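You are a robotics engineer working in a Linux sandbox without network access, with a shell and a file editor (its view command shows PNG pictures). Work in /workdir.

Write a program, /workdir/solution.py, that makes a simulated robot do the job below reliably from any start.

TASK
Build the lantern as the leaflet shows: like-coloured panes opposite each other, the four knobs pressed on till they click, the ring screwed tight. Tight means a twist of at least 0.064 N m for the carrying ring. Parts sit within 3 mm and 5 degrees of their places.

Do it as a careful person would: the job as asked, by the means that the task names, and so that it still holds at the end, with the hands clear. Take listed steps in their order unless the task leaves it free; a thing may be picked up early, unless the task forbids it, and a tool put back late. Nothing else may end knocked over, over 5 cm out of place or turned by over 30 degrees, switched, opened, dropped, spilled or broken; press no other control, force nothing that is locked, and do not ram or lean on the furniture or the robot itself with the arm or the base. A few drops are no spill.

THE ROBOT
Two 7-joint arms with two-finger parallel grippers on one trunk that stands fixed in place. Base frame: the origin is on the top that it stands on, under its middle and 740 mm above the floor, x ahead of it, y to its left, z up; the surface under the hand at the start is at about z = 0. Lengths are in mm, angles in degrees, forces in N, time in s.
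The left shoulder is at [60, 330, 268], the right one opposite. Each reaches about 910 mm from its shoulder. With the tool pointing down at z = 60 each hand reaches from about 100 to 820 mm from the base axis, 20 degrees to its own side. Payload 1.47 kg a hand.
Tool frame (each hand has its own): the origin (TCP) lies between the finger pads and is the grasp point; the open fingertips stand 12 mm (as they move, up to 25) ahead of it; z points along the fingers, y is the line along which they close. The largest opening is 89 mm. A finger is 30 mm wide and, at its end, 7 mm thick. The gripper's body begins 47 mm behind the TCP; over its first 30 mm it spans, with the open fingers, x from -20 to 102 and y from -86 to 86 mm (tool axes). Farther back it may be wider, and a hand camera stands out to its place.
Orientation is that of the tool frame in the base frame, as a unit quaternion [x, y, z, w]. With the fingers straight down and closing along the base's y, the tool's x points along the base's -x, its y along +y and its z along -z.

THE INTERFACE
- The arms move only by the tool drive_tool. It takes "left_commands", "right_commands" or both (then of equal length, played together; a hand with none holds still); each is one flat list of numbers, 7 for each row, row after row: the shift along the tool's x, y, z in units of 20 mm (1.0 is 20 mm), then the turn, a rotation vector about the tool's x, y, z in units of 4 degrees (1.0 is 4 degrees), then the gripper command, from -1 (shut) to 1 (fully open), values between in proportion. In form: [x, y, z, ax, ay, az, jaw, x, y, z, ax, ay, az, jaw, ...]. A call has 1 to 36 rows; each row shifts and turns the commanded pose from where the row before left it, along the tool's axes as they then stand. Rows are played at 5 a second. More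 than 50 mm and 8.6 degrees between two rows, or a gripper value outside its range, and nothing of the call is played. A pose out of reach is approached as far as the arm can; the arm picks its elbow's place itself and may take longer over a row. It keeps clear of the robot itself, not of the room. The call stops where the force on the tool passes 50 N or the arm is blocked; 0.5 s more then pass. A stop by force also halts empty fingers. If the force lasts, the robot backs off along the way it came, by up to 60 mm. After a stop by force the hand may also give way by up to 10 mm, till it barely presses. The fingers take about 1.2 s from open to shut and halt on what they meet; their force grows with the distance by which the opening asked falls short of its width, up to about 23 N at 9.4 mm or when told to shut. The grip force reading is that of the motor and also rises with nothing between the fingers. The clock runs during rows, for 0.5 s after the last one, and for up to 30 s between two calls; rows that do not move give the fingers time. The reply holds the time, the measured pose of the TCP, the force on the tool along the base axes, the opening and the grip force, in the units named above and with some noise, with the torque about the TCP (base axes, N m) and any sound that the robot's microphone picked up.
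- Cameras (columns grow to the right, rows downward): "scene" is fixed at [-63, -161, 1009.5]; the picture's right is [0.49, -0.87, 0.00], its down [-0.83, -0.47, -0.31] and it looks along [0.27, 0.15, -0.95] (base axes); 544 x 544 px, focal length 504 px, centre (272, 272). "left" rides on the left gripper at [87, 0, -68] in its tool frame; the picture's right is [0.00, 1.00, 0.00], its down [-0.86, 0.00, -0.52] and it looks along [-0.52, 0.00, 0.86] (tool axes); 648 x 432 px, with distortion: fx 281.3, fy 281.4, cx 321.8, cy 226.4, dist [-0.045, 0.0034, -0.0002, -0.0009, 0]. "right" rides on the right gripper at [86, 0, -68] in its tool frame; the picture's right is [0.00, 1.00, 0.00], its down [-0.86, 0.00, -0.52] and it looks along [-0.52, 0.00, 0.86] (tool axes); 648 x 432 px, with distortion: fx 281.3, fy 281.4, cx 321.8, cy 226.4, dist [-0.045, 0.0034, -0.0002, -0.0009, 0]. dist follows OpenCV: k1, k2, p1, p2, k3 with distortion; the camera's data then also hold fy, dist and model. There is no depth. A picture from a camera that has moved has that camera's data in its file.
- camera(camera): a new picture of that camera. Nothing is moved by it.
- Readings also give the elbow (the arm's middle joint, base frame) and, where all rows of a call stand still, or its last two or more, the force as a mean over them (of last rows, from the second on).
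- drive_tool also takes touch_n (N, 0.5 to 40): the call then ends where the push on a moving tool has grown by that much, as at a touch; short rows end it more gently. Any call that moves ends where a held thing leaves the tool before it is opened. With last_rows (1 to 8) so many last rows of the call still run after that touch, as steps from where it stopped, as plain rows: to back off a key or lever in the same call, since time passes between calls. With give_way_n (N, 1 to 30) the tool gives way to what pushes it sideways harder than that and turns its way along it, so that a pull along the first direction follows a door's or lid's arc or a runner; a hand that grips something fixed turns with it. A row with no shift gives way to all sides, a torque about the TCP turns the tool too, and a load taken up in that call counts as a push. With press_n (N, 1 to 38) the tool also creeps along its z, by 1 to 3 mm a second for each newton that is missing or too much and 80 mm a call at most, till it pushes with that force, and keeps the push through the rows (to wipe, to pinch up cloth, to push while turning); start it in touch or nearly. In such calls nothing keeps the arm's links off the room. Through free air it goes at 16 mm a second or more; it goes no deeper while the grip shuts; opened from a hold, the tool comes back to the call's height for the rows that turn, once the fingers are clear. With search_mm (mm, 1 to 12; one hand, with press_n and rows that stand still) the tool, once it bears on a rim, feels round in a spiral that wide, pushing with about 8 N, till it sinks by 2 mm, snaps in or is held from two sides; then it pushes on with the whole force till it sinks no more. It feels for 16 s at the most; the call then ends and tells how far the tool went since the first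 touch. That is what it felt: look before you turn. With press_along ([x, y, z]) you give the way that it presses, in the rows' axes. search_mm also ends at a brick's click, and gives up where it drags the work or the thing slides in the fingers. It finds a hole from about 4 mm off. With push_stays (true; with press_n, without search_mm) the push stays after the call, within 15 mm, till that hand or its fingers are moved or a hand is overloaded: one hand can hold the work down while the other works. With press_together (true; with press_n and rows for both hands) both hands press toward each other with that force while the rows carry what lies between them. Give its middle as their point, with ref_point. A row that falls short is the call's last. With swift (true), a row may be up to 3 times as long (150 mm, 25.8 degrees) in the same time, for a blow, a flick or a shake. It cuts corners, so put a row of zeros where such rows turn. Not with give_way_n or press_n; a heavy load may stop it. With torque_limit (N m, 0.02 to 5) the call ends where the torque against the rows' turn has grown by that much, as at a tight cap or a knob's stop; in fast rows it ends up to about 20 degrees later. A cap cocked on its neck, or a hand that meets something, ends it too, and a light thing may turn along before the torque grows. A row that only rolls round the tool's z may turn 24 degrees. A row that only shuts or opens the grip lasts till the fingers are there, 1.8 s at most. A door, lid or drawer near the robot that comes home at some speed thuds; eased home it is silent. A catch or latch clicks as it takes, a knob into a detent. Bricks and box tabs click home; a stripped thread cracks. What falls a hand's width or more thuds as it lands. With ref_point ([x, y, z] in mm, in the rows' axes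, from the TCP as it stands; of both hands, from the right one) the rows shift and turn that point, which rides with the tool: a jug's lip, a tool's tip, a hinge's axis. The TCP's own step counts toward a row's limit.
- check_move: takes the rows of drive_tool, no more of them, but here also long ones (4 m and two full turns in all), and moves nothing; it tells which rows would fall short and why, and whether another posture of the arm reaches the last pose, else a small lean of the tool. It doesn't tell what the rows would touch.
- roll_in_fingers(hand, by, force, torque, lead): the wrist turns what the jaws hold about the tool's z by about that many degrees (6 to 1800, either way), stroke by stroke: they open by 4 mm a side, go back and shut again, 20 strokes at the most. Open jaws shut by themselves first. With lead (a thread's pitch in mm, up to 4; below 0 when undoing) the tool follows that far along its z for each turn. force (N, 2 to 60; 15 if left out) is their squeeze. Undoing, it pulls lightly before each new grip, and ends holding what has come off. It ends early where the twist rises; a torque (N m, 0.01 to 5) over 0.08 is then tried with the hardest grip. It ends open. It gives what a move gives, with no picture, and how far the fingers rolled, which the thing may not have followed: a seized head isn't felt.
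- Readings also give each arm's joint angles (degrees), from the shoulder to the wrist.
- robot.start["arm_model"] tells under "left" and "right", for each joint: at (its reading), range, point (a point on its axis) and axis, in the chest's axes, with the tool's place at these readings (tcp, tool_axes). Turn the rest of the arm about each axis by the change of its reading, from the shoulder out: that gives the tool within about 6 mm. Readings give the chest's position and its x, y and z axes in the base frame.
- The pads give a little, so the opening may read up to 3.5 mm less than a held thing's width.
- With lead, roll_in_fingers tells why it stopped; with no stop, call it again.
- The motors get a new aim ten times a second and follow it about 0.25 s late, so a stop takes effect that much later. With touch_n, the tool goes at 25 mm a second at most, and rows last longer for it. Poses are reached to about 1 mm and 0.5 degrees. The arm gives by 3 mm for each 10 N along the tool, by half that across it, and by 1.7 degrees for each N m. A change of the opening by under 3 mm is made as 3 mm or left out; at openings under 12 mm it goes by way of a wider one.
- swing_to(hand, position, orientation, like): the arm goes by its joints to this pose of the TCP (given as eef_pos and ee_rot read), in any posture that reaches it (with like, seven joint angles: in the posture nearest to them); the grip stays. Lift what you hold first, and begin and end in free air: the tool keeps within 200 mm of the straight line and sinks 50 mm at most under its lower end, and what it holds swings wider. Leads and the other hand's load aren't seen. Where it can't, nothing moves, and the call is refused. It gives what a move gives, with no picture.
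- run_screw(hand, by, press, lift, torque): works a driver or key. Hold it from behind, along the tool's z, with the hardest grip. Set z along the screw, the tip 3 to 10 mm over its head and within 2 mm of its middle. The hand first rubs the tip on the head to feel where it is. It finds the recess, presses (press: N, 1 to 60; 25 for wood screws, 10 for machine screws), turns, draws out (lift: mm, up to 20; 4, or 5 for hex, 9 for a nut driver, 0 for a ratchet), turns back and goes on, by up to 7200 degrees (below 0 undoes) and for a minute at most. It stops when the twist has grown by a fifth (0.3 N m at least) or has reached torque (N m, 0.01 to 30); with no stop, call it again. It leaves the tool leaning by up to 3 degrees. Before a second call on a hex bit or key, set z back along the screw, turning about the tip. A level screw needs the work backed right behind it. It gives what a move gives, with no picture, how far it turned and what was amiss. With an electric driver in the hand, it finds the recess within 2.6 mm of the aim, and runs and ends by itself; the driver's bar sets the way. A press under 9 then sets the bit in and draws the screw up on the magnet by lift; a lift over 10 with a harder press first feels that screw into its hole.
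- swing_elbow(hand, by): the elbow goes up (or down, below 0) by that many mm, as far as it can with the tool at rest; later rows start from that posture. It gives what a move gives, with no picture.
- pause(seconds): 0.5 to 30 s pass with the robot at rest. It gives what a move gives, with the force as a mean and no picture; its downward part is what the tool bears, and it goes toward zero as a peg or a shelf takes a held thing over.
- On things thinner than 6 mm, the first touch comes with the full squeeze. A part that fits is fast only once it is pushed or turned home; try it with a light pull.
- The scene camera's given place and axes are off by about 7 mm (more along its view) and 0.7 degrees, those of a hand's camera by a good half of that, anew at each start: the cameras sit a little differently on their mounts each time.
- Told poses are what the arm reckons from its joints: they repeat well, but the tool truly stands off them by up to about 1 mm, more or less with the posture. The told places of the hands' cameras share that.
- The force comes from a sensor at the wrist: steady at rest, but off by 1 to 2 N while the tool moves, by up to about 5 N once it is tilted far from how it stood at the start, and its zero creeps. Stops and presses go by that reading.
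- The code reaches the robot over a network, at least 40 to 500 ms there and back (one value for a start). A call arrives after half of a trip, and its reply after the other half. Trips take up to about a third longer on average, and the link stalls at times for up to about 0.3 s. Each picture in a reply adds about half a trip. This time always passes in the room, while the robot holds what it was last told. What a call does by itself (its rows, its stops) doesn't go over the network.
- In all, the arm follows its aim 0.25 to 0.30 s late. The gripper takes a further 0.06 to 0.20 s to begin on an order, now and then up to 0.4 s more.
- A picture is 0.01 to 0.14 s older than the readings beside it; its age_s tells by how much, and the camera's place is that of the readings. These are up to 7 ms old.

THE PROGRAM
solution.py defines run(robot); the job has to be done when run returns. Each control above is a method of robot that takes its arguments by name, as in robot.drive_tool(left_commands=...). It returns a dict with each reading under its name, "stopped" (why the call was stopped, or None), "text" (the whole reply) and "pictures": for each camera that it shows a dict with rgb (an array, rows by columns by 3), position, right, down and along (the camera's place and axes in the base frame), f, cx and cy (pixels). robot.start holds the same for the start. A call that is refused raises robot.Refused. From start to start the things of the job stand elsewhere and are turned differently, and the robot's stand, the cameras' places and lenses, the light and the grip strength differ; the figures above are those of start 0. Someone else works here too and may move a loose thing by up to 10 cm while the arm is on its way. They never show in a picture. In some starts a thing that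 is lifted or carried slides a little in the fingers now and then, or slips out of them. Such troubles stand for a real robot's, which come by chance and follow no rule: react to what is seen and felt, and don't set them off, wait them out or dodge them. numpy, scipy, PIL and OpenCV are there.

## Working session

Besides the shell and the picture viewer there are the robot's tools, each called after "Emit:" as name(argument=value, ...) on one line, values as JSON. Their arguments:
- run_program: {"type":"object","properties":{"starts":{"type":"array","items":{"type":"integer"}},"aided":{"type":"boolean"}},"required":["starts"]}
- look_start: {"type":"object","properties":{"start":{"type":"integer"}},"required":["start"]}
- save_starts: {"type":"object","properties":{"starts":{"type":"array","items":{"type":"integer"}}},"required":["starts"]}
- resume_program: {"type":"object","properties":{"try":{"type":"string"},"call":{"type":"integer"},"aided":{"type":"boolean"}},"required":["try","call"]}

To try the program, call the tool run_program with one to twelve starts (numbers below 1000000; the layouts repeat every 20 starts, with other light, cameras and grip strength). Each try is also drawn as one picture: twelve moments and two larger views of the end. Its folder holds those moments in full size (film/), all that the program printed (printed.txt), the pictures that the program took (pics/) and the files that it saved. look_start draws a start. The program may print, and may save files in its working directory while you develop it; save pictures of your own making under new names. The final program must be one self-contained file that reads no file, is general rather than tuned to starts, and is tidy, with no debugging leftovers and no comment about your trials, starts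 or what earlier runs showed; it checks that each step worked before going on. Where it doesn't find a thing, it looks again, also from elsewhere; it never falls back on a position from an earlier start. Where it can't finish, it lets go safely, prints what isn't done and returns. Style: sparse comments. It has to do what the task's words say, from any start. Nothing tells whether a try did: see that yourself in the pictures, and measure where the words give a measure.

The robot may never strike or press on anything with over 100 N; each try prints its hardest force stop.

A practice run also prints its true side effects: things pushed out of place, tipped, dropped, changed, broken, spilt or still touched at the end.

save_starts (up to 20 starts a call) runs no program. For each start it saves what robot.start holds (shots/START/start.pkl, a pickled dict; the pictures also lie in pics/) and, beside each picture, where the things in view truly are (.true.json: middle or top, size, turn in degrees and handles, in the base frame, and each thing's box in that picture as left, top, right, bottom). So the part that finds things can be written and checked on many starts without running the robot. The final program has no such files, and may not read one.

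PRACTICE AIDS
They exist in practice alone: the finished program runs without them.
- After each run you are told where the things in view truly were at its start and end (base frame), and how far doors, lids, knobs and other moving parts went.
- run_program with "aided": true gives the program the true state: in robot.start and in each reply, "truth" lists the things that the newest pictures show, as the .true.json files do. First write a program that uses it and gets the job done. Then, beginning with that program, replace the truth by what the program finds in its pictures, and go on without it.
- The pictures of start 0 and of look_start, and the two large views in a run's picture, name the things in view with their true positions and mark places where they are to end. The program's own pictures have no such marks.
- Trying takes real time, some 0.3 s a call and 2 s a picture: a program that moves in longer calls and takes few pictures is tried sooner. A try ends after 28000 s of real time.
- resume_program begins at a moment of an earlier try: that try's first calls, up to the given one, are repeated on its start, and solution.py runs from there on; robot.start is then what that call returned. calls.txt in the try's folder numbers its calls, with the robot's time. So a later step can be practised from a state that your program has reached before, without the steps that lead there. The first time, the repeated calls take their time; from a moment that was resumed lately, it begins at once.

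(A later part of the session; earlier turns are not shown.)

```bash
cd /workdir; cat src/p1.py src/p2.py src/p7.py
```

```text
"""Builds the jali lantern: plinth, burner, posts, panes, roof, knobs and carrying ring.

Lengths are in mm and angles in degrees. A pose is a 4 x 4 matrix; a part's own frame has its
origin in the middle of its underside and z along its axis.
"""
from collections import namedtuple
from contextlib import suppress
from copy import copy
from functools import lru_cache
from itertools import chain, islice, product

import cv2
import numpy as np
from scipy.ndimage import minimum_filter1d
from scipy.optimize import minimize
from scipy.spatial.transform import Rotation

UP = np.array([0.0, 0.0, 1.0])
CORNERS = list(product((1, -1), (-1, 1)))


class Failed(Exception):
    """A step did not work."""


# ---------------------------------------------------------------- geometry

def shift(x=0.0, y=0.0, z=0.0):
    pose = np.eye(4)
    pose[:3, 3] = x, y, z
    return pose


def turn(x=0.0, y=0.0, z=0.0):
    pose = np.eye(4)
    pose[:3, :3] = cv2.Rodrigues(np.radians(np.array([x, y, z], float)))[0]
    return pose


def flat(x, y, z, yaw):
    return shift(x, y, z) @ turn(z=yaw)


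def nudged(pose, step):
    return pose @ shift(*step[:3]) @ turn(*step[3:6])


def moved(pose, points):
    return np.asarray(points, float) @ pose[:3, :3].T + pose[:3, 3]


def inverse(pose):
    return np.linalg.inv(pose)


def length(vector):
    return np.linalg.norm(vector, axis=-1)


def heading(vector):
    return np.degrees(np.arctan2(vector[1], vector[0]))


def tilt(pose):
    return np.degrees(np.arccos(np.clip(pose[2, 2], -1, 1)))


def apart(a, b):
    return length(a[:3, 3] - b[:3, 3])


def rotation_between(a, b):
    return np.degrees(Rotation.from_matrix(a[:3, :3].T @ b[:3, :3]).as_rotvec())


def between(a, b, share):
    pose = a @ turn(*(rotation_between(a, b) * share))
    pose[:3, 3] += (b[:3, 3] - a[:3, 3]) * share
    return pose


def raised(pose, height):
    return shift(z=height) @ pose


def along(a, b, step):
    count = max(apart(a, b), 2.5 * length(rotation_between(a, b))) // step
    return [between(a, b, share) for share in np.linspace(0, 1, int(count) + 2)]


def through(poses, step):
    return [pose for a, b in zip(poses, poses[1:]) for pose in along(a, b, step)]


def alike(a, b):
    return apart(a, b) < 12 and length(rotation_between(a, b)) < 18


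def grid(*axes):
    return np.stack(np.meshgrid(*axes, indexing='ij'), -1).reshape(-1, len(axes))


def span(low, high, step):
    return np.linspace(low, high, int(np.ceil(abs(high - low) / step)) + 1)


def circle(radius, z, count=16):
    angle = np.arange(count) * 2 * np.pi / count
    return np.c_[radius * np.cos(angle), radius * np.sin(angle), np.full(count, z)]


class Box:
    """A box in a frame, its upright edges rounded; a cylinder when fully rounded."""

    def __init__(self, pose, x, y, z, rounding=0.0):
        limits = np.array([x, y, z], float)
        self.pose = pose @ shift(*limits.mean(1))
        self.half = np.abs(limits[:, 1] - limits[:, 0]) / 2
        self.rounding = rounding
        extent = np.abs(pose[:3, :3]) @ self.half
        self.bounds = np.r_[self.pose[:3, 3] - extent, -self.pose[:3, 3] - extent]

    def distance(self, points):
        out = np.abs((points - self.pose[:3, 3]) @ self.pose[:3, :3]) - self.half
        x, y, z = out[..., 0] + self.rounding, out[..., 1] + self.rounding, out[..., 2]
        side = np.hypot(x.clip(0), y.clip(0)) + np.maximum(x, y).clip(None, 0) - self.rounding
        return np.hypot(side.clip(0), z.clip(0)) + np.maximum(side, z).clip(None, 0)

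    def hides(self, origin, rays, margin, reach=np.inf):
        start = (origin - self.pose[:3, 3]) @ self.pose[:3, :3]
        rate = 1 / (rays @ self.pose[:3, :3] + 1e-9)
        middle, half = -start * rate, (self.half + margin) * np.abs(rate)
        return (middle + half).min(-1).clip(None, reach) > (middle - half).max(-1).clip(0)


def block(pose, half, low, high):
    return Box(pose, (-half, half), (-half, half), (low, high))


def cylinder(pose, radius, low, high):
    return Box(pose, (-radius, radius), (-radius, radius), (low, high), radius)


# ---------------------------------------------------------------- the gripper

DOWN = turn(y=180)
CAMERA = shift(86.5, 0, -68) @ turn(y=-31.18) @ turn(z=90)


def fingertip(opening):
    """How far the fingertips stand ahead of the TCP."""
    return np.sqrt(55 ** 2 - (opening / 2 - 8.93) ** 2) - 30


def gripper_boxes(tool, opening):
    """The fingertips and fingers first, then the linkage, body, camera and wrist."""
    end, half, boxes = fingertip(opening), opening / 2, []
    for x, width, z in ((15.5, 7, (end - 10, end)), (16, 14, (end - 40, end - 10)), (12, 30, (end - 62, end - 34))):
        boxes += [Box(tool, (-x, x), (side * half, side * (half + width)), z) for side in (1, -1)]
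    reach = 54 + 0.36 * opening
    return boxes + [Box(tool, (-9, 9), (-reach, reach), (-72, -38)), Box(tool, (-24, 32), (-53, 53), (-160, -47)),
                    Box(tool, (-57, -24), (-30, 30), (-120, -83)), Box(tool, (32, 105), (-20, 20), (-100, -53)),
                    cylinder(tool, 40, -215, -110)]


@lru_cache(None)
def gripper_cloud(opening):
    """Points on the gripper's skin in the tool frame, and the room that each should keep."""
    points, room = [], []
    for index, box in enumerate(gripper_boxes(np.eye(4), opening)):
        step, margin = ((3.5, 0), (6, 1), (10, 3), (14, 7))[min(index // 2, 3)]
        cloud = moved(box.pose, grid(*[span(-half, half, step) for half in box.half]))
        cloud = cloud[np.abs(box.distance(cloud)) < step / 4]
        points.append(cloud)
        room.append(np.full(len(cloud), margin))
    return np.vstack(points), np.concatenate(room)


def clearance(points, room, boxes, most=40.0, least=-np.inf):
    """By how much the points stay clear of the boxes beyond the room they should keep; exact between least and most."""
    bounds = np.r_[-points.T.max(1), points.T.min(1)] - room.max()
    gaps = (np.array([box.bounds for box in boxes]).reshape(-1, 6) + bounds).max(1)
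    for index in np.argsort(gaps):
        if most < least or gaps[index] > max(most, 0):
            break
        most = min(most, (boxes[index].distance(points) - room).min())
    return most

# ---------------------------------------------------------------- the arms

def flipped(joints):
    return abs(joints[4]) > 100 and joints[5] < 10


class Arm:
    """The kinematics of one arm, for many postures at once."""

    def __init__(self, model, chest):
        self.home, self.limits = np.array(model['at']), np.array(model['range'])
        self.points = np.array(model['point']) + chest
        self.axes = np.array(model['axis']) / length(model['axis'])[:, None]
        self.tool = shift(*(model['tcp'] + chest))
        self.tool[:3, :3] = Rotation.from_matrix(np.array(model['tool_axes']).T).as_matrix()

    def forward(self, joints):
        """The tool's poses, and a point on each joint's axis with that axis."""
        joints = np.atleast_2d(joints)
        poses, points, axes = np.tile(np.eye(4), (len(joints), 1, 1)), [], []
        for point, axis, angles in zip(self.points, self.axes, np.radians(joints - self.home).T):
            points.append(poses[:, :3, :3] @ point + poses[:, :3, 3])
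            axes.append(poses[:, :3, :3] @ axis)
            cross, angles = np.cross(np.eye(3), axis), angles[:, None, None]
            poses[:, :3, :3] = poses[:, :3, :3] @ (np.eye(3) + np.sin(angles) * cross + (1 - np.cos(angles)) * cross @ cross)
            poses[:, :3, 3] = points[-1] - poses[:, :3, :3] @ point
        return poses @ self.tool, np.stack(points, 1), np.stack(axes, 1)

    def strain(self, joints):
        """How awkward a posture is, and the slope of that."""
        low = np.maximum(0, self.limits[:, 0] + 25 - joints)
        high = np.maximum(0, joints - self.limits[:, 1] + 25)
        weights = np.array([0, 0.3, 1, 0, 0.1, 0, 0])
        return (weights * joints ** 2 + 8 * low ** 2 + 8 * high ** 2).sum(-1) / 1e3, weights * joints + 8 * (high - low)

    def solve(self, pose, seeds, rounds=40):
        joints = np.array(np.atleast_2d(seeds), float)
        for left in range(rounds, 0, -1):
            poses, points, axes = self.forward(joints)
            twist = Rotation.from_matrix(pose[:3, :3] @ poses[:, :3, :3].transpose(0, 2, 1)).as_rotvec()
            error = np.c_[pose[:3, 3] - poses[:, :3, 3], 200 * twist]
            slopes = np.concatenate([np.cross(axes, poses[:, None, :3, 3] - points), 200 * axes], 2)
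            undo = slopes @ np.linalg.inv(slopes.transpose(0, 2, 1) @ slopes + 50 * np.eye(6))
            change = np.degrees(undo @ error[..., None])
            if left > 6:
                ease = -0.25 * self.strain(joints)[1][..., None]
                change += np.clip(ease - undo @ slopes.transpose(0, 2, 1) @ ease, -60, 60)
            change = change[..., 0] * np.minimum(1, 20 / np.abs(change).max(1).clip(1e-9))
            joints = np.clip(joints + change, self.limits[:, 0] + 3, self.limits[:, 1] - 3)
        return joints[length(error) < 1]

    def postures(self, pose):
        """The distinct postures that reach a pose, the easiest first."""
        swivel = heading(pose[:3, 3] - 215 * pose[:3, 2] - self.points[0]) * self.axes[0, 2]
        wrists = ((0, 50), (0, -30), (90, 60), (-90, 60), (150, 60), (-150, 60))
        joints = self.solve(pose, [(swivel, 0, 0, 120, *wrist, roll) for wrist in wrists for roll in (-120, 0, 120)])
        found = []
        for posture in joints[np.argsort(self.strain(joints)[0])]:
            if all(np.abs(posture - other).max() > 25 for other in found):
                found.append(posture)
        return found

    def balls(self, joints):
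        """Balls that hold the forearm and the wrist in these postures: their middles and radii."""
        tools, points, axes = self.forward(joints)
        elbow, wrist, tail = points[:, 3], points[:, 5], tools[:, :3, 3] - 250 * tools[:, :3, 2]
        forearm = axes[:, 4] * ((elbow - wrist) * axes[:, 4]).sum(1, keepdims=True)
        middles = [elbow] + [wrist + forearm * share for share in span(1, 0, 0.2)] + [(wrist + tail) / 2, tail, tail + 40 * tools[:, :3, 2]]
        return np.vstack(middles), np.repeat([70, 65, 65, 68, 78, 84, 84, 68, 60, 54], len(tools))


class Hand:
    """One hand: its readings, the pose it was last told and what it holds."""

    def __init__(self, robot, name):
        self.robot, self.name = robot, name
        self.side = 1 if name == 'left' else -1
        self.arm = Arm(robot.start['arm_model'][name], np.array(robot.start['chest position']))
        self.base = self.arm.points[0]
        self.lens = Lens()
        self.part = self.held = self.bound_for = None
        self.way_out, self.barred, self.known_postures, self.heard = [], [], {}, ''
        self.parked = self.may_flip = False
        self.parking = flat(250, 540 * self.side, 400, 60 * self.side) @ DOWN
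        self.read(robot.start)
        self.aim = self.pose
        self.jaw = float(np.clip((self.opening - 43.9) / 44.9, -1, 1))

    def read(self, reply):
        self.pose = shift(*reply[self.name + '_eef_pos'])
        self.pose[:3, :3] = Rotation.from_quat(reply[self.name + '_ee_rot']).as_matrix()
        self.joints = np.array(reply[self.name + '_joint angles'])
        self.opening = reply[self.name + '_opening']
        self.force = np.array(reply[self.name + '_wrist_force'])
        self.torque = np.array(reply[self.name + '_ft_torque'])
        self.stopped = reply.get('stopped')
        self.leaning = 'blocked' in (self.stopped or '') or 'leant on' in reply.get('text', '')
        self.heard += ' '.join(line for line in reply.get('text', '').splitlines() if line.startswith('heard'))
        self.reply = reply  #D

    def postures(self, pose):
        """Postures for this pose or one very like it."""
        key = tuple(np.round(np.r_[pose[:3, 3] / 14, pose[:3, :3].ravel() * 14]))
        if key not in self.known_postures:
            self.known_postures[key] = self.arm.postures(pose)
        return [joints for joints in self.known_postures[key] if self.may_flip or not flipped(joints)]

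    def bars(self, goal, joints):
        """Whether a route like this one has proved impossible."""
        return any(np.abs(joints - route.joints).max() < 25 and alike(goal, route.goal) for route in self.barred)

    @property
    def roll(self):
        """The last joint's angle, counted about the tool's z."""
        return self.joints[6] * np.sign(self.arm.axes[6] @ self.arm.tool[:3, 2])

    @property
    def offering(self):
        return self.part is not None and self.part.state == 'offered'

    @property
    def slipping(self):
        """Whether a post or a pane has slid so far that it hangs by its very end."""
        return bool(self.bound_for) and self.part.kind in LONG and self.opening < UPRIGHT[self.part.kind][1] - 1

    def boxes(self):
        return gripper_boxes(self.pose, self.opening) + [cylinder(shift(*middle), radius, -radius, radius)
                                                         for middle, radius in zip(*self.arm.balls(self.joints))]

    def effort(self, joints):
        return np.abs(joints - self.joints).max() / 100 + 1.5 * self.parked

    def rows(self, start, end, step, twist):
        change = rotation_between(start, end)
        count = int(np.ceil(max(1, apart(start, end) / step, length(change) / twist)))
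        move = (end[:3, 3] - start[:3, 3]) / count / 20
        return [[*(move @ between(start, end, i / count)[:3, :3]), *(change / count / 4), self.jaw] for i in range(count)]

    def still(self, count):
        return [[0] * 6 + [self.jaw]] * count

    def drive(self, rows, **options):
        for first in range(0, len(rows), 36):
            commands = {self.name + '_commands': [float(value) for row in rows[first:first + 36] for value in row]}
            self.read(self.robot.drive_tool(**commands, **options))
            note(self, options)  #D
            if self.stopped:
                self.aim = self.pose
                break
        self.check_load()
        if options and self.leaning:
            raise Failed(f'the {self.name} arm meets something')

    def check_load(self):
        part = self.part
        if part and (self.opening < 1.2 or 'held thing left' in (self.stopped or '')):
            self.read(self.robot.pause(seconds=2))
            if self.opening < 1.2:
                part.lose(self.pose @ self.held)
                self.part = None
            raise Failed(f'the {part.kind.name} slipped')

    def go(self, pose, step=30, twist=8, wait=0, **options):
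        rows = self.rows(self.aim, pose, step, twist) + self.still(wait)
        self.aim = pose
        self.drive(rows, **options)

    def can_go(self, *poses):
        rows = [row for a, b in zip((self.aim,) + poses, poses) for row in self.rows(a, b, 120, 30)]
        reply = self.robot.check_move(**{self.name + '_commands': [float(value) for row in rows for value in row]})
        log('   check', reply['text']) if 'fall short' in reply['text'] else None  #D
        return self.name + ' hand would fall short' not in reply

    def grip(self, width):
        self.jaw = float(np.clip((width - 43.9) / 44.9, -1, 1)) if width else -1.0
        self.drive(self.still(1))

    def open(self, width):
        if abs(self.opening - width) > 2:
            self.grip(width)

    def swing(self, joints, pose=None):
        pose, self.stopped = self.arm.forward(joints)[0][0] if pose is None else pose, None
        try:
            self.read(self.robot.swing_to(hand=self.name, position=pose[:3, 3].tolist(), like=joints.tolist(),
                                          orientation=Rotation.from_matrix(pose[:3, :3]).as_quat().tolist()))
        except self.robot.Refused as error:
            log('   refused', joints.round(), error)  #D
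            return False
        self.aim = self.pose if self.stopped else pose
        note(self, {'swing': joints.round().tolist()})  #D
        self.check_load()
        return not self.stopped

    def look(self, tag=''):
        """A picture; the hand must be at rest and touch nothing."""
        reply = self.robot.camera(camera=self.name)
        view = View(reply['pictures'][self.name], self.lens, self.pose[:3, 3], self.opening)
        self.aim = view.tool
        keep(self, reply, view, tag)  #D
        return view


# ---------------------------------------------------------------- moving the hands

class Crew:
    """Moves the two hands about the scene, one at a time."""

    def __init__(self, robot):
        self.hands = [Hand(robot, 'left'), Hand(robot, 'right')]
        self.scene = Scene(self.hands)
        self.route, self.shunned, self.sweeps = None, [], 0
        SCENE[0] = self.scene  #D

    def loaded(self):
        return next((hand for hand in self.hands if hand.part), None)

    def other(self, hand):
        return self.hands[hand is self.hands[0]]

    def cloud(self, hand, sag=0):
        """The hand's points, with its load sunk so far in the fingers."""
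        load = (hand.part.kind, shift(z=sag * (hand.part.kind in LONG)) @ hand.held) if hand.part else ()
        return cloud_of(max(0, hand.opening), *load)

    def move(self, hand, pose, **options):
        hand.go(pose, **options)
        if hand.stopped:
            raise Failed(f'the {hand.name} hand was stopped ({hand.stopped})')

    def leave(self, hand):
        """Goes back up the way that the hand came."""
        while hand.way_out:
            self.move(hand, hand.way_out[0], step=40)
            hand.way_out.pop(0)

    def fly(self, hand, pose, joints):
        """Swings to a pose at flying height, by way of higher postures if need be."""
        self.leave(hand)
        boxes, cloud = self.scene.obstacles(hand=hand), self.cloud(hand)
        high = hand.postures(flat(340, 230 * hand.side, 440, 135 * hand.side) @ DOWN)[0]
        lifted = [np.r_[high[:4], wrist[4:]] for wrist in (hand.joints, (hand.joints + joints) / 2, joints)]
        aside = hand.postures(hand.parking)[0]
        ways = [[aside]] + [[np.r_[aside[:6], roll]] for roll in (hand.joints[6], joints[6], 0)]
        if not flipped(hand.joints) and not flipped(joints):
            ways = [lifted[1:2], [high], lifted[::2], [lifted[0], high, lifted[2]]] + ways[:1]
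        ends = [hand.joints, joints]
        least = min(10, room_along(hand.arm.forward(ends)[0], cloud, boxes) - 1)
        least_for_arm = min(0, self.scene.arm_room(hand, ends) - 3)
        for stops in [[]] + ways:
            legs = zip([hand.joints, *stops], [*stops, joints])
            path = np.vstack([np.linspace(a, b, int(np.abs(a - b).max() / 4) + 2) for a, b in legs])
            if (room_along(hand.arm.forward(path)[0], cloud, boxes, least) >= least
                    and self.scene.arm_room(hand, path) >= least_for_arm):
                if all(map(hand.swing, stops)) and hand.swing(joints, pose):
                    return True
                if hand.stopped:
                    raise Failed(f'the {hand.name} hand was stopped ({hand.stopped})')
        log('   no flight', hand.joints, joints)  #D
        return False

    def park(self, hand):
        if not hand.parked:
            hand.parked = any(self.fly(hand, hand.parking, joints) for joints in hand.postures(hand.parking)[:3])
            if not hand.parked:
                away = shift(0, 60 * hand.side, 70) @ hand.aim
                if room_along(along(hand.aim, away, 15), self.cloud(hand), self.scene.obstacles(hand=hand)) > 5:
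                    hand.way_out = [away]
                raise Failed(f'the {hand.name} hand cannot get out of the way')

    def cuts_across(self, route):
        """Whether the hand can go straight on to the route's near pose."""
        hand = route.hand
        return (hand.way_out and length(rotation_between(hand.aim, route.near)) < 100 and apart(hand.aim, route.near) < 330
                and all(room_along(along(hand.aim, route.near, 15), self.cloud(hand, sag), self.scene.obstacles(hand=hand), least)
                        >= least for sag, least in ((0, 6), (27, 0)))
                and follow(self.scene, hand, hand.joints, along(hand.aim, route.near, 60) + [route.goal]) is not None
                and hand.can_go(route.near, route.goal, route.near, route.top))

    def approach(self, routes):
        """Takes a hand to the near pose of the first of the routes that works."""
        for route in islice(routes, 12):
            hand, self.route = route.hand, route
            log(' route', hand.name, 'cost %.1f' % route.cost, ps(route.goal), route.joints.round())  #D
            if not self.other(hand).offering:
                self.park(self.other(hand))
            hand.parked = False
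            direct = self.cuts_across(route)
            if direct:
                self.move(hand, route.near, step=40, wait=1)
            elif not (self.fly(hand, route.top, route.joints) and hand.can_go(route.near, route.goal)):
                hand.barred.append(route)
                continue
            hand.way_out = [route.top]
            if hand.part is None:
                hand.open(route.grasp.opening if route.grasp else 89)
            if not direct:
                self.move(hand, route.near, wait=1)
            if apart(hand.pose, route.near) < 4:
                return route
        raise Failed('no hand can get there')

    def views_of(self, place, count, distance=175, hands=None):
        """Pictures of a place from different sides; where it is looked at again, from new ones."""
        def likeness(route):
            eye = moved(route.goal, CAMERA[:3, 3]) - place
            return max(eye @ (view.origin - place) / length(eye) / length(view.origin - place) for view in views)

        def cost(route):
            return route.cost + route.hand.effort(route.joints) + 5 * sum(alike(route.goal, other.goal) for other in self.shunned)

        more = filter(None, vantages(self.scene, hands or self.hands, place, distance))
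        routes = list(islice(more, 14))
        views = [self.approach(sorted(routes, key=cost)).hand.look('view')]
        self.shunned.append(self.route)
        with suppress(Failed):
            while len(views) < count:
                others = [route for route in routes if likeness(route) < 0.9]
                if not others and len(views) == 1:
                    others = list(islice((route for route in chain(routes, more) if likeness(route) < 0.975), 8))
                views.append(self.approach(sorted(others, key=cost)).hand.look('view'))
        return views

    def sweep(self):
        """Pictures of the whole table from straight above, from other places than the last times."""
        dx, dy = ((0, 0), (-60, -70), (70, 60), (-60, 60), (70, -70))[self.sweeps % 5]
        self.sweeps += 1
        views = []
        for hand in sorted(self.hands, key=lambda hand: hand.parked):
            for x, y in ((250, 80), (250, 250), (250, 420), (410, 420), (410, 250), (410, 80)):
                tool = flat(x + dx, (y + dy) * hand.side, self.scene.height() + 180, 90 * hand.side) @ turn(y=31) @ DOWN
                route = plan_route(self.scene, hand, tool @ shift(*-CAMERA[:3, 3]), 89, 0, least=5)
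                if route:
                    with suppress(Failed):
                        views.append(self.approach([route]).hand.look('sweep'))
        if not views:
            raise Failed('no hand can look over the table')
        return views

    def ease(self, hand, rest):
        """Backs off until the force on the tool is as it was at rest."""
        hand.aim = hand.pose
        for _ in range(4):
            if length(hand.force - rest) > 2:
                hand.go(shift(*(hand.force - rest) * (0.2, 0.2, 0.42)) @ hand.aim, step=3, wait=1)
                hand.aim = hand.pose

    def press(self, hand, force, rest):
        """Presses straight down for a moment."""
        hand.drive(hand.still(8), press_n=force, press_along=(-UP @ hand.pose[:3, :3]).tolist())
        self.ease(hand, rest)

    def lower(self, hand, goal, fit):
        """Lowers the load into its seat; where it meets a rim, it lifts the load and tries beside it."""
        rest, edge = hand.force, np.inf
        for across, aside in fit.probes:
            seat = shift(*(np.cross(UP, goal[:3, 1]) * across + goal[:3, 1] * aside)) @ goal
            hand.go(raised(seat, fit.entry + 4 if edge == np.inf else edge + 4), step=5, touch_n=fit.touch)
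            if not hand.stopped:
                seat = shift(*0.8 * (hand.aim - hand.pose)[:2, 3]) @ seat
                hand.go(raised(seat, fit.entry + 3), wait=1, touch_n=fit.touch)
            if not hand.stopped:
                hand.go(raised(seat, fit.entry - 6), step=1.5, touch_n=fit.touch)
            if not hand.stopped:
                hand.go(raised(seat, -8), step=3.5, touch_n=fit.touch)
            short = hand.pose[2, 3] - goal[2, 3]
            log('  probe %.1f %.1f short by %.1f' % (across, aside, short), hand.force - rest)  #D
            if 2 < short < fit.entry - 2.5:
                self.press(hand, 11, rest)
                short = hand.pose[2, 3] - goal[2, 3]
                log('  pressed, short by %.1f' % short)  #D
            if -fit.slack - 2 < short < min(fit.slack, edge - fit.entry / 3):
                return
            edge = max(short, min(edge - 1, fit.entry))
            self.move(hand, raised(hand.aim, edge + 4 - short), step=4)
            if not max(-fit.slack, fit.entry - 20) < short < fit.entry + 8:
                break
        raise Failed(f'the {hand.part.kind.name} does not go into its seat')

    def let_go(self, hand, opening, state=None):
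        if hand.part and state:
            hand.part.pose, hand.part.state = hand.pose @ hand.held, state
        hand.part = None
        hand.grip(opening)
        self.move(hand, between(hand.aim, hand.way_out[0], min(1, 25 / max(1, apart(hand.aim, hand.way_out[0])))), step=8)
        self.move(hand, hand.way_out[0], wait=1)
        hand.way_out.pop(0)
```

```bash
cd /workdir; cat src/p9.py
```

```text
# ---------------------------------------------------------------- the job

PITCH = 1
TIGHT = 0.095


class Seat:
    """A place in the plinth's frame, and the part that has been put there."""

    def __init__(self, kind, pose, red=False):
        self.kind, self.pose, self.red = kind, pose, red
        self.part, self.fast, self.misses, self.turned = None, False, 0, 0

    @property
    def filled(self):
        return self.part is not None and self.part.state == 'fitted'

    @property
    def done(self):
        return self.filled and (self.fast or self.kind not in (KNOB, RING))


def lantern_seats():
    return ([Seat(BURNER, shift(z=PLINTH_HEIGHT))]
            + [Seat(POST, shift(43 * i, 43 * j, 22)) for i, j in CORNERS]
            + [Seat(PANE, turn(z=yaw) @ shift(0, 43, PLINTH_HEIGHT), yaw % 180 > 0) for yaw in (90, 270, 0, 180)]
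            + [Seat(ROOF, shift(z=133))]
            + [Seat(KNOB, shift(43 * i, 43 * j, 138)) for i, j in CORNERS]
            + [Seat(RING, shift(z=193))])


class Job(Porter):
    """Builds the lantern, one step after the other."""

    def __init__(self, robot):
        super().__init__(robot)
        self.refused = robot.Refused
        self.seats, self.tidied = lantern_seats(), []

    # ---- the plinth and the room around it

    def choose_site(self):
        """A place on the tray for the lantern, square to it and as far from the small parts as can be."""
        scene = self.scene
        small = scene.small_parts()
        stuck = [part for part in small if not any(self.routes_to(part, any_grasps(part), 1))]
        yaw = 90 * round(heading((inverse(scene.tray) @ self.plinth.pose)[:3, 0]) / 90)

        def cost(site):
            gaps = [(block(site, 64, 0, 99).distance(part.middle) - part.kind.half.max(), part in stuck) for part in small]
            return (((site[0, 3] - 300) / 25) ** 2 + (site[1, 3] / 90) ** 2 + apart(site, self.plinth.pose) / 150
                    + sum((1 + 9 * hard) * (3 * (gap < 10) + 2 * ramp(gap, 70, 10)) for gap, hard in gaps))

        def works(site):
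            posts = [box for seat in self.seats if seat.kind is POST for box in Part(POST, site @ seat.pose).boxes()]
            grasps = [upright_grasps(pane)[0].tool for pane in scene.of(PANE)]
            return (block(site, 64, 0, 99).distance(moved(scene.tray, (*PEGS[0], 20))) > 10
                    and room_along(grasps, cloud_of(22), posts) > 3)

        sites = [scene.tray @ flat(x, y, FELT, yaw) for x in span(-40, 40, 10) for y in span(-60, 70, 10)]
        return next(filter(works, sorted(sites, key=cost)))

    def on_site(self, part):
        points = moved(part.pose, part.kind.points)
        return clearance(points, np.full(len(points), 8), Part(LANTERN, self.site).boxes()) < 0

    def tidy(self, stage):
        """Takes up a small part that lies on the site, or that could not be taken once the lantern stands."""
        for part in self.scene.small_parts():
            if not part.handy:
                later, near = self.scene.later(part.kind, self.site), block(self.site, 64, 0, 99).distance(part.middle) < 90
                grasps = chain(fitting_grasps(part), [] if near else any_grasps(part))
                part.handy = not self.on_site(part) and any(pick_routes(later, self.hands, part, grasps, 1.1))
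                log('TIDY', part.kind.name, part.middle) if not part.handy else None  #D
                if not part.handy and self.failures < 4 and self.pick_anyhow(part):
                    return
        self.tidied.append(stage)

    def plan(self):
        self.site = self.choose_site()
        log('SITE', ps(self.site), 'plinth', ps(self.plinth.pose))  #D

    def plinth_ways(self):
        """Free ways for the plinth to its site, the lowest first; on the lowest it is only lightened and slid."""
        scene, pose = self.scene, self.plinth.pose
        start = flat(*pose[:2, 3], FELT, heading(pose[:3, 0]))
        end = min((self.site @ turn(z=yaw) for yaw in range(0, 360, 90)), key=lambda pose: length(rotation_between(start, pose)))
        sagging, boxes = (PLINTH.cloud - 6 * UP, np.zeros(len(PLINTH.cloud))), scene.things([self.plinth])
        least = min(5, room_along([start], sagging, boxes) - 0.5, room_along([end], sagging, boxes) - 0.5)
        stops = [between(start, end, 0.5) @ shift(*place) for place in grid(span(-150, 150, 30), span(-150, 150, 30), [0])]
        stops = [stop @ turn(*rotation_between(stop, other)) for stop in stops + [start, end] for other in (stop, start, end)
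                 if scene.from_edge(stop[:3, 3]) < max(-10, scene.from_edge(start[:3, 3]) + 1)]
        stops.sort(key=lambda stop: round(apart(start, stop) + apart(stop, end)))
        for height in (2, 12, 24, 34, 56, 90)[int(scene.from_edge(start[:3, 3]) > 35):]:
            ways = ([raised(pose, height) for pose in (start, stop, end)] for stop in stops)
            yield from islice((way for way in ways if room_along(through(way, 10), sagging, boxes, least) >= least), 5)

    def can_carry(self, hand, joints, tools):
        return (room_along(through(tools, 15), cloud_of(42), self.scene.obstacles([self.plinth], hand), 0) >= 0
                and follow(self.scene, hand, joints, through(tools, 60)) is not None)

    def set_plinth(self):
        scene, plinth = self.scene, self.plinth
        if plinth.state == 'lost':
            self.search(plinth)
        if plinth.state == 'lost':
            raise Failed('the plinth is not found')
        if any(map(self.on_site, scene.small_parts())):
            self.site, self.tidied = None, []
            raise Failed('the site is not free')
        if plinth.state == 'held':
            self.set_down(self.loaded())
        routes = list(self.routes_to(plinth, upright_grasps(plinth), 24))
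        hand = self.grab(plinth, (route for way in self.plinth_ways() for route in routes if not route.hand.bars(route.goal, route.joints) and self.can_carry(
            route.hand, route.joints, [route.top] + [pose @ inverse(route.grasp.held) for pose in way])), plinth)
        ways = ([pose @ inverse(hand.held) for pose in way] for way in self.plinth_ways())
        way = next((way for way in ways if self.can_carry(hand, hand.joints, way) and hand.can_go(*way)), None)
        if way is None:
            raise Failed('the plinth cannot be brought to its site')
        log('  way', *[ps(pose @ hand.held) for pose in way])  #D
        for pose, step in zip(way, (2, 6, 6)):
            hand.way_out = [raised(pose, 50), raised(pose, 150)]
            self.move(hand, pose, step=step, twist=2.5)
        self.set_down(hand)
        pose = self.sight(hand.look('plinth_down'), plinth, plinth.pose)
        if pose is None or apart(pose, self.site) > 10:
            plinth.lose(plinth.pose)
            raise Failed('the plinth is not on its site')
        self.site = plinth.pose = flat(*pose[:2, 3], FELT, heading(pose[:3, 0]))
        plinth.state = 'fitted'

    def set_down(self, hand):
        """Lowers the load until what is under it bears it, and lets go."""
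        lowest = moved(hand.aim @ hand.held, hand.part.kind.points)[:, 2].min()
        hand.go(raised(hand.aim, -4 - lowest), step=3, touch_n=9 if hand.part is self.plinth else 4)
        hand.way_out = [raised(hand.aim, 55), raised(hand.aim, 170)]
        self.let_go(hand, hand.opening + 16, 'loose')

    # ---- fitting parts

    def can_fit(self, hand, held, seat):
        return any(seat_routes(self.scene, hand, seat.kind, held, self.plinth.pose @ seat.pose))

    def seat_for(self, part):
        return next(seat for seat in self.seats if seat.kind is part.kind and seat.red == part.red and not seat.filled)

    def search(self, part):
        """Also sees whether a lost post or pane has dropped into its seat."""
        super().search(part)
        if part.kind in LONG and part.state == 'loose' and part.upright:
            for seat in self.seats:
                if seat.kind is part.kind and not seat.filled and seat.red == part.red and apart(part.pose, self.plinth.pose @ seat.pose) < 3:
                    seat.part, part.state = part, 'fitted'

    def fetch(self, seat):
        """Picks up a part of a seat's kind: for fitting if that can be done, else so that it can be made handier."""
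        kind, known = seat.kind, {}

        def routes(part):
            def fits(route):
                key = route.hand, part.red, tuple(np.round(route.grasp.held[:3].ravel() * 3))
                if key not in known:
                    known[key] = self.can_fit(route.hand, route.grasp.held, self.seat_for(part))
                return known[key]

            return self.routes_to(part, fitting_grasps(part), 6, fits)

        if kind is not ROOF and any(self.push(part) for part in self.scene.of(kind, 'loose') if part.misses > 2):
            return None
        for state in ('loose', 'racked') if self.failures < 3 else ('racked', 'loose'):
            parts = sorted(self.scene.of(kind, state), key=lambda part: not part.inspected)
            options = [(route.cost - 3 * part.inspected + 50 * (part.red != seat.red), index)
                       for index, part in enumerate(parts) for route in islice(routes(part), 1)]
            rough = [part for part in parts if state == 'loose' and kind is not ROOF and not part.inspected]
            if options:
                part = parts[min(options)[1]]
                return self.inspect(part) if part in rough else self.pick(part, routes(part), self.seat_for(part))
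            if state == 'loose' and kind is not ROOF and any(map(self.pick_anyhow, parts)):
                return None
            if rough:
                return self.inspect(rough[0])
        for part in self.scene.of(kind, 'loose') * (kind is not ROOF):
            if self.push(part):
                return None
            part.inspected = self.failures % 4 < 3
        for part in self.scene.of(kind, 'lost')[:1]:
            self.search(part)
        raise Failed(f'no {kind.name} can be taken')

    def put_down(self, hand):
        """Lays a small part down for a hand that can fit it."""
        seat = next(seat for seat in self.seats if not seat.done)
        takers = self.hands
        if seat.kind is hand.part.kind and self.plinth.state == 'fitted':
            model = Part(seat.kind, seat.kind.pose((0, 0, 0), 0, seat.kind.lying[0]))
            held = next(fitting_grasps(model)).held
            takers = [taker for taker in sorted(self.hands, key=lambda other: other is not hand) if self.can_fit(taker, held, seat)][:1]
        self.lay_down(hand, takers)

    def mount(self, seat):
        """Fits the part in the hand to its seat."""
        hand, fit = self.loaded(), FITS[seat.kind]
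        part = hand.part
        seat.misses += 1
        if part.kind in SMALL and seat.misses % 2 == 0:
            hand.bound_for = None
        routes = seat_routes(self.scene, hand, part.kind, hand.held, self.plinth.pose @ seat.pose)
        route = self.approach(easiest(routes, 12, self.shunned))
        if hand.slipping:
            raise Failed(f'the {part.kind.name} is slipping')
        place = seat.pose @ turn(z=heading((inverse(self.plinth.pose @ seat.pose) @ route.goal @ hand.held)[:3, 0]))
        view = hand.look('over_' + part.kind.name)
        if part.kind not in (KNOB, RING):
            self.sight_load(hand, view)
        else:  #D
            tlog(view, Part(part.kind, view.tool @ hand.held, state='held'))  #D
        self.sight_lantern(hand, view)
        goal = self.plinth.pose @ place @ inverse(hand.held)
        near = raised(goal, fit.hover)
        self.move(hand, near)
        hand.way_out.insert(0, near)
        hand.heard = ''
        try:
            self.lower(hand, goal, fit)
        except Failed:
            # A part that slips out now may well drop into its seat; the checks that follow will tell.
            if hand.part or part.kind in LONG:
                raise
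        seat.part, seat.fast, seat.turned = part, 'snap' in hand.heard and part.kind is KNOB, 0
        part.pose, part.state = self.plinth.pose @ place, 'fitted'
        self.let_go(hand, fit.release)
        if part.kind not in (KNOB, RING):
            self.confirm(hand, part)
        else:  #D
            tlog(hand.look('done_' + part.kind.name), part)  #D

    def click(self, seat):
        """Presses a knob home with the shut fingers."""
        knob = seat.part
        route = self.approach(easiest(press_routes(self.scene, self.hands, knob), 1, self.shunned))
        hand = route.hand
        if route.goal[2, 2] < -0.9:
            self.sight_lantern(hand, hand.look('press'))
        goal = knob.pose @ inverse(route.grasp.held)
        hand.way_out.insert(0, raised(goal, 16))
        self.move(hand, hand.way_out[0])
        rest = hand.force
        hand.go(raised(goal, -8), step=2, touch_n=4)
        log('  tip at %.1f' % (hand.pose[2, 3] - goal[2, 3]))  #D
        if not hand.stopped:
            knob.lose(knob.pose)
            raise Failed('the knob is not on its pin')
        before, hand.heard = hand.pose[2, 3], ''
        for force in (25, 32, 38):
            if not hand.heard:
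                self.press(hand, force, rest)
        if 'snap' not in hand.heard or 'pop' in hand.heard:
            self.move(hand, raised(goal, 6), step=4)
            hand.go(raised(goal, -8), step=2, touch_n=4)
            log('  tip now at %.1f' % (hand.pose[2, 3] - goal[2, 3]))  #D
            if not hand.stopped or hand.pose[2, 3] > max(before - 1.2, goal[2, 3] - 1.5):
                raise Failed('the knob does not click')
        seat.fast = True
        self.move(hand, hand.way_out[0], step=8)
        hand.way_out.pop(0)

    def stroke(self, hand, rest, most):
        """Turns the ring, in small steps where it resists; gives the angle and whether it is tight."""
        start, angle, careful, twists = hand.aim, 0, 0, [0]
        while angle < (most + 20 if careful else most - 3):
            if careful:
                hand.go(hand.aim @ turn(z=1.2), wait=2)
                careful -= 1
                twists.append(hand.torque[2] - rest)
                if twists[-1] > 1.5 * TIGHT or min(twists[-2:]) > TIGHT:
                    return angle, True
            else:
                step = min(60, most - angle)
                hand.go(hand.aim @ shift(z=PITCH * step / 400) @ turn(z=step), twist=10, torque_limit=0.05)
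                careful = 30 if hand.stopped else 0
            angle = (rotation_between(start, hand.aim)[2] + 90) % 360 - 90
        return angle, False

    def screw(self, seat):
        """Turns the ring down by its hoop, stroke by stroke, until it is tight."""
        ring = seat.part
        route = self.approach(self.routes_to(ring, [grasp._replace(opening=46) for grasp in upright_grasps(ring)], 4))
        hand, ring.pose = route.hand, route.grasp.tool @ route.grasp.held
        view = hand.look('ring')
        self.sight_lantern(hand, view)
        tlog(view, ring)  #D
        self.reach(route, ring)
        for _ in range(20):
            if hand.roll > 60:
                for _ in range(2):
                    self.move(hand, hand.aim @ turn(z=-90), twist=22)
            hand.drive(hand.still(3))
            rest = hand.torque[2]
            hand.grip(0)
            if hand.opening < 3:
                hand.grip(46)
                ring.lose(ring.pose)
                raise Failed('the ring is not on its thread')
            angle, tight = self.stroke(hand, rest, min(180, 95 - hand.roll))
            seat.turned += angle
            ring.pose = ring.pose @ shift(z=-PITCH * angle / 360) @ turn(z=-angle)
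            hand.grip(46)
            log('  turned %.0f' % seat.turned, tight, 'roll %.0f' % hand.roll)  #D
            if tight:
                tlog(hand.look('tight'), ring)  #D
                seat.fast = seat.turned > 3 * 360
                break
        if not seat.fast:
            raise Failed('the ring does not go down on its thread')

    # ---- the order of the steps

    def next_step(self):
        """The first thing that remains to be done, with its arguments; None once the lantern is built."""
        hand = self.loaded()
        seat = next((seat for seat in self.seats if not seat.done), None)
        if not self.surveyed:
            return self.survey,
        if hand and hand.part is self.plinth:
            return self.set_plinth,
        if hand and (hand.offering or hand.slipping):
            return self.separate if hand.offering else self.put_back, hand
        if hand and hand.bound_for and self.plinth.state == 'fitted':
            return self.mount, hand.bound_for
        if hand:
            return (self.put_down, hand) if hand.part.kind in SMALL else (self.hand_over, hand, self.seat_for(hand.part))
        if seat is None:
            return None
        for part in self.scene.parts:
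            if part.state == 'lost' and not part.sought:
                return self.search, part
        if self.site is None:
            return self.plan,
        stage = seat.kind if self.plinth.state == 'fitted' else PLINTH
        if stage not in self.tidied + [POST, KNOB, RING]:
            return self.tidy, stage
        if stage is PLINTH:
            return self.set_plinth,
        if not seat.filled:
            return self.fetch, seat
        return self.click if seat.kind is KNOB else self.screw, seat

    def progress(self):
        return self.surveyed + (self.surveyed and self.plinth.state == 'fitted') + sum(seat.done for seat in self.seats)

    def build(self):
        """Takes the steps until the lantern stands or too many of them have led nowhere."""
        best, steps, trouble = 0, 0, 'the steps lead nowhere'
        while step := self.next_step():
            if steps > 45 or self.failures > 12:
                raise Failed(trouble)
            steps, self.route = steps + 1, None
            for hand in self.hands:
                hand.may_flip = self.failures > 3 or hand.part is not None and flipped(hand.joints)
                hand.barred = hand.barred * (steps > 1 and self.failures % 5 < 4)
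            log('STEP', step[0].__name__, *[getattr(getattr(a, 'kind', a), 'name', '') for a in step[1:]], '@%.0f' % self.hands[0].reply['time'])  #D
            try:
                step[0](*step[1:])
            except (Failed, self.refused) as error:
                log('FAILED', error)  #D
                self.failures, trouble = self.failures + 1, error
                self.shunned += [self.route] * bool(self.route)
            if self.progress() > best:
                best, steps, self.failures, self.shunned = self.progress(), 0, 0, []

    def finish(self):
        """Puts down what is still held and takes the hands away."""
        for attempt in range(4):
            with suppress(Failed, self.refused):
                hand = self.loaded()
                if hand and hand.offering:
                    self.separate(hand)
                if hand and (hand.part is self.plinth or attempt > 1):
                    self.set_down(hand)
                elif hand and hand.part.kind in SMALL:
                    self.lay_down(hand, [])
                elif hand:
                    self.put_back(hand)
                for hand in self.hands:
                    self.park(hand)

    def undone(self):
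        return ', '.join(dict.fromkeys(seat.kind.name for seat in self.seats if not seat.done))


def run(robot):
    job = Job(robot)
    try:
        job.build()
    except Failed as error:
        print(f'Not done: {job.undone()} ({error}).')
    finally:
        job.finish()
```

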